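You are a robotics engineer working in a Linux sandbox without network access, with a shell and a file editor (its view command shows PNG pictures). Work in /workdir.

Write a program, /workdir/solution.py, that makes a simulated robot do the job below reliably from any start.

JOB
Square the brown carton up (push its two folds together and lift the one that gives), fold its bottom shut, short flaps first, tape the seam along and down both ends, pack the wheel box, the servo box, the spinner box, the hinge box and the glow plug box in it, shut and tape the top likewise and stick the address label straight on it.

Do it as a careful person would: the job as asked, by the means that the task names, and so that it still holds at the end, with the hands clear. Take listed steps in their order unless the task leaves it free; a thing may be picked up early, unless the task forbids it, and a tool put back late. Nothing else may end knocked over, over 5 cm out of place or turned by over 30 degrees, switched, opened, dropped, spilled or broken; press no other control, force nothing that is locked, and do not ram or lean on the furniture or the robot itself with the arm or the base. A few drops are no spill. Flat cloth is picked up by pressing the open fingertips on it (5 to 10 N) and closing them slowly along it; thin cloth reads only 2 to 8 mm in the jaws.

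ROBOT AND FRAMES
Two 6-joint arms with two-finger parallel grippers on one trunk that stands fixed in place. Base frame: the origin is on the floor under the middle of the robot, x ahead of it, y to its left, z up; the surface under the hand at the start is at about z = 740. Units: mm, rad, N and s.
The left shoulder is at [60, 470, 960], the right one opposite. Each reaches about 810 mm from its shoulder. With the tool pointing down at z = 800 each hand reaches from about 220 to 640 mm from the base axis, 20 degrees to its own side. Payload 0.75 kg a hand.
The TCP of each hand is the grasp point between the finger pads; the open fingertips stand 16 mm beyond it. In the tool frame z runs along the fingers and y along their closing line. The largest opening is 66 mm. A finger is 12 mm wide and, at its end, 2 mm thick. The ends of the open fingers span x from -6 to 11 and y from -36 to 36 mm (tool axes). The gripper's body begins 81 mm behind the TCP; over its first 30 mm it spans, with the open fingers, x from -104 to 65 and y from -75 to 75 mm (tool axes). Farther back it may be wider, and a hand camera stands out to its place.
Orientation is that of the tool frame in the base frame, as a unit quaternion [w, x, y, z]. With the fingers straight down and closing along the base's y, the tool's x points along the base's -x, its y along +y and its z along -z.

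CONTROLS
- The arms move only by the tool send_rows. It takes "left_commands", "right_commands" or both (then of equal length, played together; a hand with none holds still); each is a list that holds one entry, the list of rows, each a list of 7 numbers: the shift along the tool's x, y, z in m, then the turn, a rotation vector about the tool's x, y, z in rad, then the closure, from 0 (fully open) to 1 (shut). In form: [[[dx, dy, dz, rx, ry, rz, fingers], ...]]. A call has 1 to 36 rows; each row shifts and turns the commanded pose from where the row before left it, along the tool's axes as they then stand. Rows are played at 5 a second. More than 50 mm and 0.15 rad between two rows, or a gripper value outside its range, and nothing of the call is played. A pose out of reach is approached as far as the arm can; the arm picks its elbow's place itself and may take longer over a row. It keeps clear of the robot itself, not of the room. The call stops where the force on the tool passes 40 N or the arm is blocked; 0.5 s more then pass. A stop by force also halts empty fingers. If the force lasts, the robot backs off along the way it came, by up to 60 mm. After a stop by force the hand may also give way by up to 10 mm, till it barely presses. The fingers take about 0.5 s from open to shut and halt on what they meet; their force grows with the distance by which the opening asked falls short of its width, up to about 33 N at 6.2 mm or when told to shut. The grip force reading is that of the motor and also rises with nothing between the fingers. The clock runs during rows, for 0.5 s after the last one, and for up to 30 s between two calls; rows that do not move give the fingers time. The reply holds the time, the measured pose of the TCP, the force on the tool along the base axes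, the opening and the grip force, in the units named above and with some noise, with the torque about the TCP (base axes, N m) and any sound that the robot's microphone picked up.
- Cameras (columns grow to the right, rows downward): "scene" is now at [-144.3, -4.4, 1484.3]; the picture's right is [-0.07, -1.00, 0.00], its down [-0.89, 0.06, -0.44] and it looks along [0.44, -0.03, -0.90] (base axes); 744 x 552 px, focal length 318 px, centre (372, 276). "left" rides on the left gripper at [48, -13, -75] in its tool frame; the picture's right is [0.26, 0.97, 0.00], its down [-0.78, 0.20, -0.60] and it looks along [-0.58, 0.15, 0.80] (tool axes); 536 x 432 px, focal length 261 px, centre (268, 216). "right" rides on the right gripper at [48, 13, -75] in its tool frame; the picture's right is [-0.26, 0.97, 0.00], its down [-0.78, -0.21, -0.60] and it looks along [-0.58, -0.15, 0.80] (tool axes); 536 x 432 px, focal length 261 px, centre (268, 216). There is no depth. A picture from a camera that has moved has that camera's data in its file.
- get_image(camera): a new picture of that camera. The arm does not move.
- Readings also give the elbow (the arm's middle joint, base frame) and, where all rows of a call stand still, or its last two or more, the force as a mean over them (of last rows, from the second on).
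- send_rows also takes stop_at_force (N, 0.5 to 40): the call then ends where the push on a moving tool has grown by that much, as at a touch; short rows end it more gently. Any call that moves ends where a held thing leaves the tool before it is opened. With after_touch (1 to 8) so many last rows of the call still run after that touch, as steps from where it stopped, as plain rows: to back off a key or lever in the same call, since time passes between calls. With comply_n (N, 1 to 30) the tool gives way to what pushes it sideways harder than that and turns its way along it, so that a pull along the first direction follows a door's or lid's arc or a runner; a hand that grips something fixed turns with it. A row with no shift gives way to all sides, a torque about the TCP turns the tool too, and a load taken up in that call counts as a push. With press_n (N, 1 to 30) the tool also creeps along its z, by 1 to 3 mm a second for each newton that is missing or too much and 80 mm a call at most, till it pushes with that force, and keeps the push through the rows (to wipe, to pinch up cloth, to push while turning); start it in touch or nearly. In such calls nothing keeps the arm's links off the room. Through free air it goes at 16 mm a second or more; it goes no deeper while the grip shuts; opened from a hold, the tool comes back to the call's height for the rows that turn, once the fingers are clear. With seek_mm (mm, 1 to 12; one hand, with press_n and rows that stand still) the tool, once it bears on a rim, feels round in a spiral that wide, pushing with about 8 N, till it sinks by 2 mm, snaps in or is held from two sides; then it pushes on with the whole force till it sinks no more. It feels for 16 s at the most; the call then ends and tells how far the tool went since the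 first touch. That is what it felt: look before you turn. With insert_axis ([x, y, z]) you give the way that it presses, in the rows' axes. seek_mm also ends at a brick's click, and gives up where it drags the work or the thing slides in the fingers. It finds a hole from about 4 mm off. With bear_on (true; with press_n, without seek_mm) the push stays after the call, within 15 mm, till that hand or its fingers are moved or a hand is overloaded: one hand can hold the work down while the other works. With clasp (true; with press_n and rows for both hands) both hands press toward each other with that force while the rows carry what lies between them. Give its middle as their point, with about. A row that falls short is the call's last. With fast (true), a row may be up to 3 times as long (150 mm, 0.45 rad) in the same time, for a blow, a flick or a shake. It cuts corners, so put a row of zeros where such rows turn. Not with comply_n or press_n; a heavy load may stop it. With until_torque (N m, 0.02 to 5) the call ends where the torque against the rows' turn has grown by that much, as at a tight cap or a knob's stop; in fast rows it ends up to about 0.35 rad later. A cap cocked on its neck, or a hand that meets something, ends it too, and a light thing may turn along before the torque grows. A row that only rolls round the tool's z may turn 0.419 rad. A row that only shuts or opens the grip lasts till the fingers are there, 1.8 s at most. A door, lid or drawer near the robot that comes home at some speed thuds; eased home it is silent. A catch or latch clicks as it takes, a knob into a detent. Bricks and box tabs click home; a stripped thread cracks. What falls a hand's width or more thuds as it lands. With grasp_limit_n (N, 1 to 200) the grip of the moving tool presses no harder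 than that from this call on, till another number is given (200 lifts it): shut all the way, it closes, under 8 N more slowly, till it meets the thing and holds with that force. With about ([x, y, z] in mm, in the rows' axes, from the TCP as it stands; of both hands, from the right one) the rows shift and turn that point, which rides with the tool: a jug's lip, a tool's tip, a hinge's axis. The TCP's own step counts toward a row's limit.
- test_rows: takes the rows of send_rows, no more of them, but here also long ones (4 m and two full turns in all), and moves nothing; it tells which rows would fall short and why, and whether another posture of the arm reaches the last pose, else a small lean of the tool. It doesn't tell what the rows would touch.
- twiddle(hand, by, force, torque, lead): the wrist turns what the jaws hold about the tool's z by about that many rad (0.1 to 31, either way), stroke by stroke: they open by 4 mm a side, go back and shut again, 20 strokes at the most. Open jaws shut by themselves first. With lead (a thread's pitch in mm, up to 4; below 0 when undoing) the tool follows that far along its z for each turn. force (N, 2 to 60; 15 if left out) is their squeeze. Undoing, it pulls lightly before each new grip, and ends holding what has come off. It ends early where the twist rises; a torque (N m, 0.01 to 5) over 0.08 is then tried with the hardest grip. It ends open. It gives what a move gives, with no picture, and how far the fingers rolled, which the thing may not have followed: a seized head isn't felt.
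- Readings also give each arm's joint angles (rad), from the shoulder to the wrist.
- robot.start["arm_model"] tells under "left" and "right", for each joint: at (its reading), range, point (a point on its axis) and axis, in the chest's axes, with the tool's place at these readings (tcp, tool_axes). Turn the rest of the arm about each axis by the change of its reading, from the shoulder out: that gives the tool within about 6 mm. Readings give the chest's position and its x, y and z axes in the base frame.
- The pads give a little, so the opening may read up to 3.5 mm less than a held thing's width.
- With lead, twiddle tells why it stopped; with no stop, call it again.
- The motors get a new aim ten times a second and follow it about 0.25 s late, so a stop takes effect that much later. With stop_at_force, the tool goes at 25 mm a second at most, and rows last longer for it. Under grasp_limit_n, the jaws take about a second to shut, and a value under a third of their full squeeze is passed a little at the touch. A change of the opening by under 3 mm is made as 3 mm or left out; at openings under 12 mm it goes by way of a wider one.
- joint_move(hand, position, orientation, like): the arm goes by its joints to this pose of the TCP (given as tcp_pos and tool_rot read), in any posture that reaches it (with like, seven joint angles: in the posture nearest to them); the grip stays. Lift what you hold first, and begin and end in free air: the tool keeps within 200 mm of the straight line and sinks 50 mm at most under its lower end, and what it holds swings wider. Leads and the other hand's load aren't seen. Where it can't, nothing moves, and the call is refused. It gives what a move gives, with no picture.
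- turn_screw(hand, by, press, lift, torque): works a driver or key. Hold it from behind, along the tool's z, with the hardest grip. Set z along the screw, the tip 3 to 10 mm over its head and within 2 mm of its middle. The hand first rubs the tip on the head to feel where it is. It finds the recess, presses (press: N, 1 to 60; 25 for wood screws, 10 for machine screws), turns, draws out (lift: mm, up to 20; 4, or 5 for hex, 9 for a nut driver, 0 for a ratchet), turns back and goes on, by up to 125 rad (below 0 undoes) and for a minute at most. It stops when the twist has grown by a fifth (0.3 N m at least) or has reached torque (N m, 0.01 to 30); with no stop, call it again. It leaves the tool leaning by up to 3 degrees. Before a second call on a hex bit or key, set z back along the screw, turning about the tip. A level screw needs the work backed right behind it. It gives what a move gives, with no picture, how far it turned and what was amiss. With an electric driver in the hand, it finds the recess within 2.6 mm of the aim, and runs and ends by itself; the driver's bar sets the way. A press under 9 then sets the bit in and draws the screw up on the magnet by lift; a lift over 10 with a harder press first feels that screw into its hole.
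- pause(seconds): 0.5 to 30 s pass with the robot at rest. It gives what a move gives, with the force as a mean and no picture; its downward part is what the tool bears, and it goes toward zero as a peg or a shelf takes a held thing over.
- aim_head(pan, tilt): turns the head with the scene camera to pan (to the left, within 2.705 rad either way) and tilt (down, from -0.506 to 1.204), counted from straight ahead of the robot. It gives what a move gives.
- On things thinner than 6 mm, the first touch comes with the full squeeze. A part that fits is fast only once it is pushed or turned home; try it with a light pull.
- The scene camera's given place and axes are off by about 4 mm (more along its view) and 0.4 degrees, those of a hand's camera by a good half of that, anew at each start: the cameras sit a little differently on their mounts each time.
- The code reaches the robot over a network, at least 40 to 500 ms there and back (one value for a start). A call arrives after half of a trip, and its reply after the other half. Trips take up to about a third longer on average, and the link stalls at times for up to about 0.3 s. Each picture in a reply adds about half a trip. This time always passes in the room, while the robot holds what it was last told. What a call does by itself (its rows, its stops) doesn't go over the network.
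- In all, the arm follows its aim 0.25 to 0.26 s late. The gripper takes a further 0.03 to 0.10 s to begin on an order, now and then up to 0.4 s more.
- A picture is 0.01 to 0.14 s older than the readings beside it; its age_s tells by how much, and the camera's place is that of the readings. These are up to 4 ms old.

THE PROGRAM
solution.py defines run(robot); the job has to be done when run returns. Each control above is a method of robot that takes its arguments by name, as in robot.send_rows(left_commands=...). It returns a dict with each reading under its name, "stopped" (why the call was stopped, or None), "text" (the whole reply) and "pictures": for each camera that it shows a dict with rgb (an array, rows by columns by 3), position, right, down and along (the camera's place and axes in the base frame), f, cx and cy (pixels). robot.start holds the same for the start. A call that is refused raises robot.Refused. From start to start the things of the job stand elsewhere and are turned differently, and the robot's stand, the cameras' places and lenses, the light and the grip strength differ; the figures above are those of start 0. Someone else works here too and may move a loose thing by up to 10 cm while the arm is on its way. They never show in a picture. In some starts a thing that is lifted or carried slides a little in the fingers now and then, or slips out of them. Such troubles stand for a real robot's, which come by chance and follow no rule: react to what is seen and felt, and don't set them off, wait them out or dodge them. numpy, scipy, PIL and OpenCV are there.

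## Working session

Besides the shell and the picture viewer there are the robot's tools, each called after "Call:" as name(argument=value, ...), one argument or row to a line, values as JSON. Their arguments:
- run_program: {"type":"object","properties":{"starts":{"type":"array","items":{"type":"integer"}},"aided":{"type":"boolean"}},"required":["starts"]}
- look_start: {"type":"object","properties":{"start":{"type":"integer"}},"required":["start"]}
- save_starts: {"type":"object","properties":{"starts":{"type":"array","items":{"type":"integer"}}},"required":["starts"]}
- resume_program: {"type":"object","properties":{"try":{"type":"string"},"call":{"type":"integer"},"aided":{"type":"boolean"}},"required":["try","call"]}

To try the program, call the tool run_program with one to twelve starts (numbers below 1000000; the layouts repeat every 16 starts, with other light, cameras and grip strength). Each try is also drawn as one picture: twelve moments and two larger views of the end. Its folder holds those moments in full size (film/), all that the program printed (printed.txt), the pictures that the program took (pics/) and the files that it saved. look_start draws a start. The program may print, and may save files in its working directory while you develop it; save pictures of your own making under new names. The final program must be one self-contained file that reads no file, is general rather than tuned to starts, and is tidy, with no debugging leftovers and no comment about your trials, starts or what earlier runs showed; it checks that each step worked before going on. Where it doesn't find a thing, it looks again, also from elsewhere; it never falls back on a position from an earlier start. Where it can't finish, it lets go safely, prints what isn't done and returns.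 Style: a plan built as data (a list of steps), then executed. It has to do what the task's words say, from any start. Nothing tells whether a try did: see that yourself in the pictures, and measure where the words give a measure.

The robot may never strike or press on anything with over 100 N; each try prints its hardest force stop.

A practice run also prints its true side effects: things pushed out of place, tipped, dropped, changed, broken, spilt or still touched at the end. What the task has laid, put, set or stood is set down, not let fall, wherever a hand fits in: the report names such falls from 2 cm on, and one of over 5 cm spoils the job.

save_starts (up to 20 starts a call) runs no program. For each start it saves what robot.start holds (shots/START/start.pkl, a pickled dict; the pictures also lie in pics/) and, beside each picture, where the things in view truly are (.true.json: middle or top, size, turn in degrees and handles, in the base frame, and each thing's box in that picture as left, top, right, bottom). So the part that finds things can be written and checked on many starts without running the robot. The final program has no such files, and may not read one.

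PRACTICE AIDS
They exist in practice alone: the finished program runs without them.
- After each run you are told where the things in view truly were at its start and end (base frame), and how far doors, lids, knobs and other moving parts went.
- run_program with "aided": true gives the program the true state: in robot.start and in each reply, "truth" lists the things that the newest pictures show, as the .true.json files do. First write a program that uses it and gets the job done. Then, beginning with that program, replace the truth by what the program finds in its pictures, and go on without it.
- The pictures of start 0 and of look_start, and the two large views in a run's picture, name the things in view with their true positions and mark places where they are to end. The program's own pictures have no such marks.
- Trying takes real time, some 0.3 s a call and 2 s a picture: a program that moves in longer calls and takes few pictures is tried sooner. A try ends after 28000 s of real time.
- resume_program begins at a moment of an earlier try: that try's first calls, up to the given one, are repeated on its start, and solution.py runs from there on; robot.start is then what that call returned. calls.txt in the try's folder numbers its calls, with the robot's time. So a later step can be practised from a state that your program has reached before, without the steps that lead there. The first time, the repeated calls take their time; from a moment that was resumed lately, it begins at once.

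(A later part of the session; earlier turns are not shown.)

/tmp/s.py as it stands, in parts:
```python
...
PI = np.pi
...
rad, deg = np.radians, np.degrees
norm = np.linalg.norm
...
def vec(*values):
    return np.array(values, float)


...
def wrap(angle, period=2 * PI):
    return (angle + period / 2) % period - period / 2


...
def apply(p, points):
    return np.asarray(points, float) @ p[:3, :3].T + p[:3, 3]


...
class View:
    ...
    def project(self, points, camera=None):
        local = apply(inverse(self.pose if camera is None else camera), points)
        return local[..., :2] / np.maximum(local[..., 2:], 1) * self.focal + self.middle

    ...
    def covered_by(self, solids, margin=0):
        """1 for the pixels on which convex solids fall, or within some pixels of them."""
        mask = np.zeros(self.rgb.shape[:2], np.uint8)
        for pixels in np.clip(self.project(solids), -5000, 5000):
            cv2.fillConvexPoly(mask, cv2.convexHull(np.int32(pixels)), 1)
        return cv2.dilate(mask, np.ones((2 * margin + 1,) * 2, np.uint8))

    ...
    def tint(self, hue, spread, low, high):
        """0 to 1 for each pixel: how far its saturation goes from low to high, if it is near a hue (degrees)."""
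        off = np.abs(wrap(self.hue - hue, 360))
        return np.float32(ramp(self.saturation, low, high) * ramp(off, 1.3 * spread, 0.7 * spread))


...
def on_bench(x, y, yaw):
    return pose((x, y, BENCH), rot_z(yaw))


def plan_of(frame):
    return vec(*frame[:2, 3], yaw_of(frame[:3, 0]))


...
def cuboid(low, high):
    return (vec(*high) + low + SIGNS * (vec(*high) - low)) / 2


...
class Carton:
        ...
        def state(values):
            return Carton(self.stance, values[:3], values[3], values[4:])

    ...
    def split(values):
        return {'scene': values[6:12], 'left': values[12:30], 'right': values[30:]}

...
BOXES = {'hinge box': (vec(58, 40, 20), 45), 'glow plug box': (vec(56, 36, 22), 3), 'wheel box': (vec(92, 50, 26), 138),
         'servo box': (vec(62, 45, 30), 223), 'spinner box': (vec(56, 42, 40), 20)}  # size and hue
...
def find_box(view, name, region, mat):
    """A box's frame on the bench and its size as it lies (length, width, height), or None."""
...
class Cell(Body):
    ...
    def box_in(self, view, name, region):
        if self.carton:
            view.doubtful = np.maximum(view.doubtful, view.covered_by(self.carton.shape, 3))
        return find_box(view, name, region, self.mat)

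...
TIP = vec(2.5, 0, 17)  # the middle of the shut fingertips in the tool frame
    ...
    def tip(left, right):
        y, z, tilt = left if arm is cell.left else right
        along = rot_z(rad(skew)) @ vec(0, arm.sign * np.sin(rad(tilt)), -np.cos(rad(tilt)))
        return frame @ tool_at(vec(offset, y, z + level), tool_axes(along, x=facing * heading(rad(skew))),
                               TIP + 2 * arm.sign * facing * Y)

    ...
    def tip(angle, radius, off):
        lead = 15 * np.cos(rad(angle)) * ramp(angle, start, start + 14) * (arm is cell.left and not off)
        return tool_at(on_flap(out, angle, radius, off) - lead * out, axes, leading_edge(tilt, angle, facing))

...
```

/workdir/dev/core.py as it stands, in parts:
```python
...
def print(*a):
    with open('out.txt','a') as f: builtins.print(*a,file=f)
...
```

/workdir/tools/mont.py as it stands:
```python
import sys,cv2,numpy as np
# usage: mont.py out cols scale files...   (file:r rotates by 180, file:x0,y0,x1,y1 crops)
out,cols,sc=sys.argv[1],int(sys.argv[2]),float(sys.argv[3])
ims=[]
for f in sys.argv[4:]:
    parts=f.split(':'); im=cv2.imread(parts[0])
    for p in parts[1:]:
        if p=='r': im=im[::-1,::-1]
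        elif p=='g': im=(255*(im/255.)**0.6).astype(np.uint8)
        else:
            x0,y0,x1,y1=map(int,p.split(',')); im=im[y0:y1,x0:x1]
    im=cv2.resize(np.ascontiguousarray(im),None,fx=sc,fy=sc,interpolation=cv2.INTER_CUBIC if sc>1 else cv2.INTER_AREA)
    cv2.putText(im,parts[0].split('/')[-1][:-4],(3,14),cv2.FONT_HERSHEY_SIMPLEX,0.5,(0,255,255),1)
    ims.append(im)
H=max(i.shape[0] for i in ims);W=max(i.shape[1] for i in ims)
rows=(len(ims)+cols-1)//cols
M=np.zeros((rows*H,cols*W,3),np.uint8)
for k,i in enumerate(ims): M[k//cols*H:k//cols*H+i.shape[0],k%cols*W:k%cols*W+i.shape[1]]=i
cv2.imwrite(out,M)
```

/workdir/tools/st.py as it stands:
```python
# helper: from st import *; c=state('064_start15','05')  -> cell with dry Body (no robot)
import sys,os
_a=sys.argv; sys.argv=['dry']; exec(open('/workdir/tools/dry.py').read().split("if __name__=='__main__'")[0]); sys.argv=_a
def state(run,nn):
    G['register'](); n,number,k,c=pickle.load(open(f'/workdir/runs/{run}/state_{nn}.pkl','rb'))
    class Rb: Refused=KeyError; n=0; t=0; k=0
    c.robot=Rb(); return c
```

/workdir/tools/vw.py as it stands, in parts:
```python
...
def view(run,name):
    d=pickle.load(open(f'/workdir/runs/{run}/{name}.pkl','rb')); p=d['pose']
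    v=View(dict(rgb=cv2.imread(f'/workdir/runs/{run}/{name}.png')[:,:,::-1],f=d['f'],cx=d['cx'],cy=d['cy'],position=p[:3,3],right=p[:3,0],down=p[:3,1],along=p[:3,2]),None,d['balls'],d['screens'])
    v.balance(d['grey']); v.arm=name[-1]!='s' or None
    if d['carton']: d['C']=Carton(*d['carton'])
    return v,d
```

```bash
cd /workdir; L=1 W=120 tools/brief 117 145 13 13 | grep look | tr '\n' ' '; cat tools/views.py | head -30; cat tools/vw.py | head -30
```

```text
 look v046l 164   look v047l 166   look v048l 168   look v049l 170   look v050s 171   look v051l 173   look v052l 175   look v053s 176   look v054l 178   look v055l 182   look v056s 186   look v057s 188  from lay import *
import geo
rng=np.random.default_rng(int(sys.argv[1]))
S=START(2); MOUNT={a:View(S['pictures'][a.side],a) for a in(L,R)}
SIG=np.r_[[.02,.015,.015,.05,.04,.04],[4]*3,[.004]*3,[2]*3,[.003]*3]
def line(m):
    t=np.linspace(-.95,.95,16)
    P=[(m[0]+s*140.7,m[1]+k*205.7,740) for s in(1,-1) for k in t]+[(m[0]+k*140.7,m[1]+s*205.7,740) for s in(1,-1) for k in t]
    return np.array(P),np.array([Y]*32+[X]*32)
def tool(a,m,v):
    ex,ey,ez,tx,ty,roll=v; s=-a.sign
    eye=vec(m[0]+ex,m[1]+s*ey,740+ez); al=unit(vec(m[0]+tx,m[1]+s*ty,740)-eye)
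    cam=pose(eye,tool_axes(al,y=heading(s*rad(roll))))
    return cam@inverse(MOUNT[a].mount)
def info(a,m,v):
    T=tool(a,m,v); qs=[wrap(q) for q in a.postures(T)]; qs=[q for q in qs if a.slack(q)>.15 and abs(q[4])>.3]
    if not qs: return None
    q=min(qs,key=lambda q:abs(q[3])); P=apply(T,geo.hand_pts(66))
    if min(geo.room(P,m).values())<40 or P[:,2].min()<850 or ((P[:,1]-m[1])*-a.sign).min()<25: return None
    P,D=line(m); V=MOUNT[a]
    def px(e,P): return V.project(P,a.true(q,e)@pose(V.mount[:3,3]+e[12:15],rot(e[15:18])@V.mount[:3,:3]))
    z=np.zeros(18); p=px(z,P); t=px(z,P+D)-p; n=t[:,::-1]*(1,-1)/norm(t,axis=1)[:,None]
    ok=V.shows(p,25)&~((p[:,1]<215)&(abs(p[:,0]-268)>60))&(P[:,0]<m[0]+135)
    J=np.stack([((px(np.eye(18)[i]*SIG[i]*.01,P)-p)*n).sum(1)*100 for i in range(18)],1)[ok]/.6
    return J.T@J,q
def tests(a):
    out=[]; r=np.random.default_rng(1)
    while len(out)<40:
        p=vec(r.uniform(280,600),-a.sign*r.uniform(-100,500),r.uniform(760,980)); T=pose(p,tool_axes((*r.normal(size=2)*.45,-1),x=heading(r.uniform(0,6.3))))
        qs=[wrap(q) for q in a.postures(T) if a.slack(wrap(q))>0]
# helper: view(run,'v061l') -> (View, dict) from harness files
exec(open('/workdir/tools/st.py').read())
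def view(run,name):
    d=pickle.load(open(f'/workdir/runs/{run}/{name}.pkl','rb')); p=d['pose']
    v=View(dict(rgb=cv2.imread(f'/workdir/runs/{run}/{name}.png')[:,:,::-1],f=d['f'],cx=d['cx'],cy=d['cy'],position=p[:3,3],right=p[:3,0],down=p[:3,1],along=p[:3,2]),None,d['balls'],d['screens'])
    v.balance(d['grey']); v.arm=name[-1]!='s' or None
    if d['carton']: d['C']=Carton(*d['carton'])
    return v,d
```

```bash
cd /workdir; cat > /tmp/a.py <<'EOF'
exec(open('/workdir/tools/vw.py').read())
run='117_start145'; c=state(run,'13'); name='wheel box'; print(plan_of(c.boxes[name][0]))
ims=[]
for n in['v046l','v047l','v048l','v051l','v052l','v054l']:
    v,d=view(run,n); r=c.box_in(v,name,(c.boxes[name][0],(130,130)))
    im=np.uint8(v.rgb[:,:,::-1]).copy()
    if r:
        print(n,plan_of(r[0])*(1,1,57.3),r[1]); P=v.project(apply(r[0],cuboid(r[1]*(-.5,-.5,0),r[1]*(.5,.5,1))))
        cv2.polylines(im,[cv2.convexHull(np.int32(P))],True,(0,0,255),1)
    else: print(n,None)
    ims.append(im)
cv2.imwrite('/tmp/m.png',cv2.resize(np.vstack([np.hstack(ims[:3]),np.hstack(ims[3:])]),None,fx=.8,fy=.8))
EOF
python3 /tmp/a.py
```

```text
[321.1 288.6   2.9]
v046l [321.1 288.6 167.1] [92. 50. 26.]
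v047l [321.1 288.6 167.1] [92. 50. 26.]
v048l [321.1 288.6 167.1] [92. 50. 26.]
v051l [321.1 288.6 167.1] [92. 50. 26.]
v052l [321.1 288.6 167.1] [92. 50. 26.]
v054l [321.1 288.6 167.1] [92. 50. 26.]
```

View /tmp/m.png

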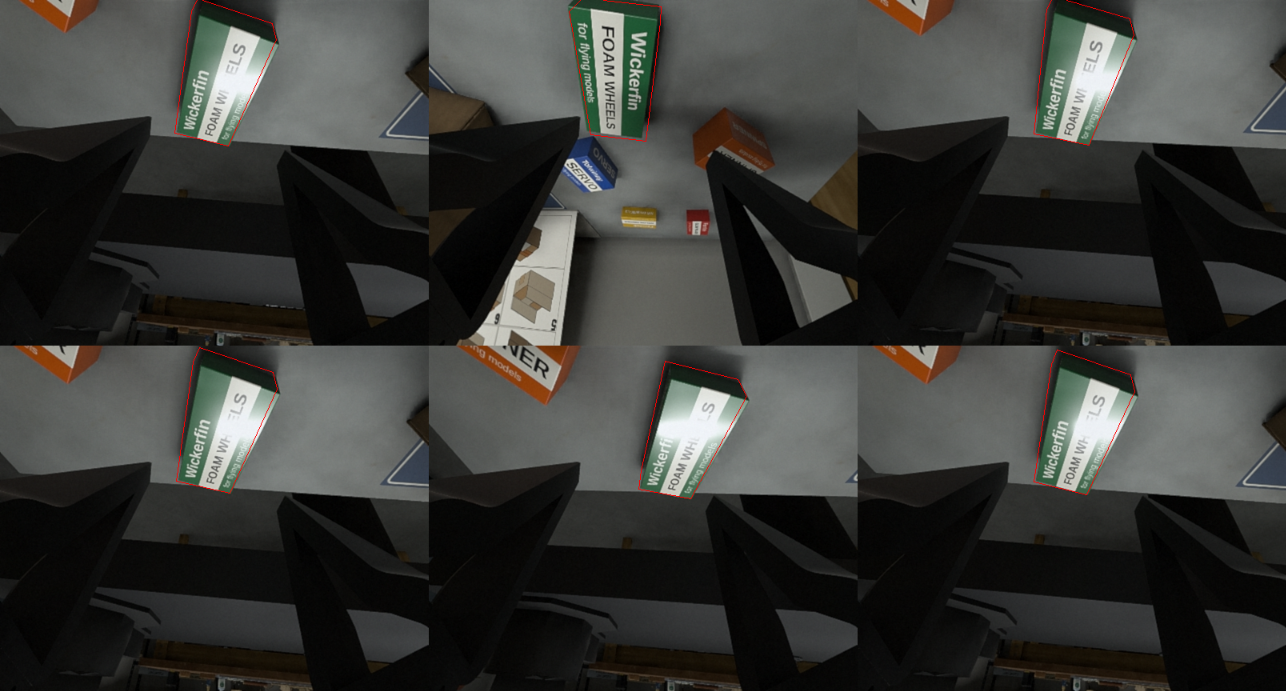

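```bash
cd /workdir; cat > /tmp/a.py <<'EOF'
exec(open('/workdir/tools/vw.py').read())
run='117_start145'; c=state(run,'13'); name='wheel box'; print(plan_of(c.boxes[name][0]))
ims=[]
for n in['v046l','v047l','v048l','v051l','v052l','v054l']:
    v,d=view(run,n); r=find_box(v,name,(c.boxes[name][0],(130,130)),c.mat)
    im=np.uint8(np.dstack([v.tint(138,20,.18,.3)*255]*3))
    if r:
        print(n,plan_of(r[0])*(1,1,57.3),r[1]); P=v.project(apply(r[0],cuboid(r[1]*(-.5,-.5,0),r[1]*(.5,.5,1))))
        cv2.polylines(im,[cv2.convexHull(np.int32(P))],True,(0,0,255),1)
    else: print(n,None)
    ims.append(im[:220,120:420])
cv2.imwrite('/tmp/m.png',np.vstack([np.hstack(ims[:3]),np.hstack(ims[3:])]))
EOF
python3 /tmp/a.py
```

```text
[321.1 288.6   2.9]
v046l [326.3 311.1 156.9] [92. 50. 26.]
v047l [317.5 287.4 165.5] [92. 50. 26.]
v048l [327.2 312.1 158.4] [92. 50. 26.]
v051l [326.9 315.5 163. ] [92. 50. 26.]
v052l None
v054l [319.1 286.6 165.6] [92. 50. 26.]
```

View /tmp/m.png

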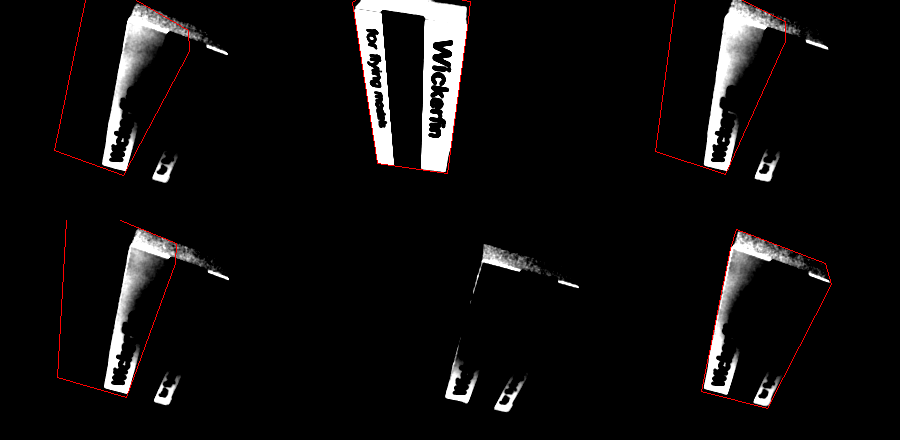

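```bash
cd /workdir; cat > tools/t4.py <<'EOF'
# box finder on saved left views with truth
exec(open('/workdir/tools/vw.py').read())
import glob
from multiprocessing import Pool
def one(f):
    run,n=f.split('/')[-2],f.split('/')[-1][:-4]
    try: v,d=view(run,n)
    except Exception: return []
    if not(d['step'].startswith('pack') or d['step'].startswith('make room')): return []
    out=[]; tip=apply(d['at'][0],TIP)
    for name in BOXES:
        t=d['truth'].get(name)
        if not t or 'centre' not in t or t.get('tilt') or norm(vec(*t['centre'])[:2]-tip[:2])>45 or tip[2]>900: continue
        v.doubtful=np.zeros_like(v.doubtful)
        if 'C' in d: v.doubtful=np.float32(v.covered_by(d['C'].shape,3))
        r=find_box(v,name,(on_bench(*t['centre'][:2],0),(130,130)),d['mat'])
        out.append((run,n,name,round(tip[2]),None if r is None else (round(norm(r[0][:2,3]-t['centre'][:2]),1),round(abs(deg(wrap(plan_of(r[0])[2]-rad(t['yaw']),PI/2))),1),bool(r[1][2]==BOXES[name][0][2]))))
    return out
F=sorted(f for r in sys.argv[1:] for f in glob.glob(f'/workdir/runs/{r}_*/v*l.pkl'))
with Pool(2) as p: R=[x for y in p.map(one,F,8) for x in y]
E=np.array([r[4][:2] for r in R if r[4]]); print(len(R),'none',sum(r[4] is None for r in R),'median',np.median(E,0),'p95',np.percentile(E,95,axis=0))
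for r in R:
    if r[4] is None or r[4][0]>7 or r[4][1]>5 or not r[4][2]: print(r)
EOF
time python3 tools/t4.py 104 112 093 096
```

```text
373 none 30 median [3.4 0.4] p95 [9.2 1.3]
('093_start65', 'v022l', 'servo box', 833, None)
('093_start65', 'v046l', 'wheel box', 827, None)
('093_start65', 'v050l', 'servo box', 830, None)
('093_start72', 'v023l', 'wheel box', 821, (np.float64(7.3), np.float64(0.3), True))
('093_start73', 'v022l', 'wheel box', 834, (np.float64(7.6), np.float64(0.1), True))
('093_start73', 'v045l', 'wheel box', 828, (np.float64(8.0), np.float64(0.0), True))
('093_start73', 'v051l', 'spinner box', 841, (np.float64(7.5), np.float64(0.2), True))
('093_start73', 'v054l', 'hinge box', 829, (np.float64(9.3), np.float64(0.0), True))
('093_start73', 'v057l', 'glow plug box', 822, (np.float64(10.2), np.float64(0.7), True))
('093_start76', 'v022l', 'wheel box', 826, (np.float64(7.3), np.float64(2.0), True))
('093_start77', 'v046l', 'wheel box', 829, None)
('093_start77', 'v056l', 'hinge box', 825, None)
('093_start78', 'v081l', 'wheel box', 825, (np.float64(12.3), np.float64(0.4), True))
('093_start78', 'v085l', 'wheel box', 824, (np.float64(14.3), np.float64(0.1), True))
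('093_start78', 'v089l', 'wheel box', 825, (np.float64(14.1), np.float64(0.0), True))
('096_start80', 'v047l', 'wheel box', 825, None)
('096_start85', 'v022l', 'wheel box', 828, (np.float64(9.4), np.float64(0.7), True))
('096_start89', 'v022l', 'wheel box', 834, (np.float64(10.9), np.float64(0.3), True))
('096_start89', 'v046l', 'wheel box', 827, (np.float64(10.5), np.float64(0.8), True))
('096_start89', 'v049l', 'servo box', 832, (np.float64(8.3), np.float64(0.9), True))
('096_start89', 'v052l', 'spinner box', 841, (np.float64(10.4), np.float64(0.2), True))
('096_start89', 'v055l', 'hinge box', 828, (np.float64(10.2), np.float64(0.3), True))
('096_start89', 'v058l', 'glow plug box', 822, (np.float64(11.5), np.float64(1.1), True))
('104_start101', 'v022l', 'wheel box', 828, (np.float64(7.8), np.float64(0.7), True))
('104_start102', 'v021l', 'spinner box', 830, (np.float64(9.0), np.float64(0.1), True))
('104_start102', 'v022l', 'glow plug box', 832, (np.float64(8.6), np.float64(0.9), True))
('104_start102', 'v024l', 'servo box', 831, (np.float64(9.7), np.float64(0.0), True))
('104_start102', 'v051l', 'wheel box', 828, None)
('104_start102', 'v055l', 'servo box', 835, (np.float64(10.0), np.float64(0.4), True))
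('104_start102', 'v056l', 'servo box', 831, (np.float64(9.8), np.float64(0.5), True))
('104_start102', 'v059l', 'spinner box', 837, (np.float64(9.1), np.float64(1.0), True))
('104_start102', 'v062l', 'hinge box', 826, (np.float64(9.2), np.float64(1.3), True))
('104_start102', 'v065l', 'glow plug box', 820, (np.float64(9.9), np.float64(1.0), True))
('104_start104', 'v062l', 'glow plug box', 826, (np.float64(7.3), np.float64(0.0), True))
('104_start108', 'v022l', 'wheel box', 825, (np.float64(7.1), np.float64(1.4), True))
('104_start96', 'v025l', 'wheel box', 831, None)
('104_start96', 'v050l', 'wheel box', 826, None)
('104_start97', 'v046l', 'wheel box', 828, None)
('104_start97', 'v050l', 'servo box', 830, None)
('104_start98', 'v052l', 'glow plug box', 821, None)
('112_start128', 'v024l', 'wheel box', 826, None)
('112_start128', 'v026l', 'wheel box', 784, None)
('112_start128', 'v050l', 'wheel box', 825, None)
('112_start128', 'v061l', 'spinner box', 841, None)
('112_start129', 'v047l', 'wheel box', 827, None)
('112_start130', 'v022l', 'wheel box', 827, None)
('112_start130', 'v024l', 'wheel box', 784, None)
('112_start130', 'v051l', 'wheel box', 828, (np.float64(7.3), np.float64(0.2), True))
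('112_start130', 'v052l', 'wheel box', 784, (np.float64(8.0), np.float64(0.4), True))
('112_start134', 'v056l', 'wheel box', 785, None)
('112_start134', 'v063l', 'spinner box', 836, (np.float64(7.6), np.float64(0.9), True))
('112_start134', 'v070l', 'hinge box', 780, None)
('112_start136', 'v086l', 'wheel box', 784, None)
('112_start138', 'v028l', 'glow plug box', 782, (np.float64(1.2), np.float64(5.8), True))
('112_start138', 'v062l', 'spinner box', 831, (np.float64(3.0), np.float64(10.5), True))
('112_start138', 'v063l', 'spinner box', 795, None)
('112_start139', 'v049l', 'wheel box', 825, None)
('112_start139', 'v051l', 'wheel box', 784, (np.float64(21.1), np.float64(23.7), True))
('112_start139', 'v055l', 'wheel box', 785, None)
('112_start140', 'v022l', 'wheel box', 825, (np.float64(8.3), np.float64(1.3), True))
('112_start140', 'v023l', 'wheel box', 783, (np.float64(7.8), np.float64(0.0), True))
('112_start140', 'v025l', 'spinner box', 798, (np.float64(0.9), np.float64(1.3), False))
('112_start140', 'v054l', 'wheel box', 785, None)
('112_start141', 'v045l', 'wheel box', 827, None)
('112_start141', 'v047l', 'wheel box', 783, None)
('112_start141', 'v058l', 'hinge box', 827, None)
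('112_start142', 'v047l', 'wheel box', 780, (np.float64(10.0), np.float64(0.4), True))
('112_start142', 'v057l', 'spinner box', 798, (np.float64(3.3), np.float64(0.1), False))
('112_start143', 'v049l', 'wheel box', 785, None)
real	0m33.943s
user	1m3.027s
sys	0m3.082s
```

```bash
cd /workdir; r=runs; python3 tools/mont.py /tmp/m.png 4 0.62 $r/093_start65/v022l.png $r/093_start65/v046l.png $r/093_start77/v056l.png $r/104_start96/v025l.png $r/104_start98/v052l.png $r/112_start128/v061l.png $r/112_start130/v022l.png $r/112_start134/v070l.png $r/112_start138/v062l.png $r/112_start139/v051l.png $r/112_start140/v025l.png $r/112_start141/v058l.png
```

```text
(no output)
```

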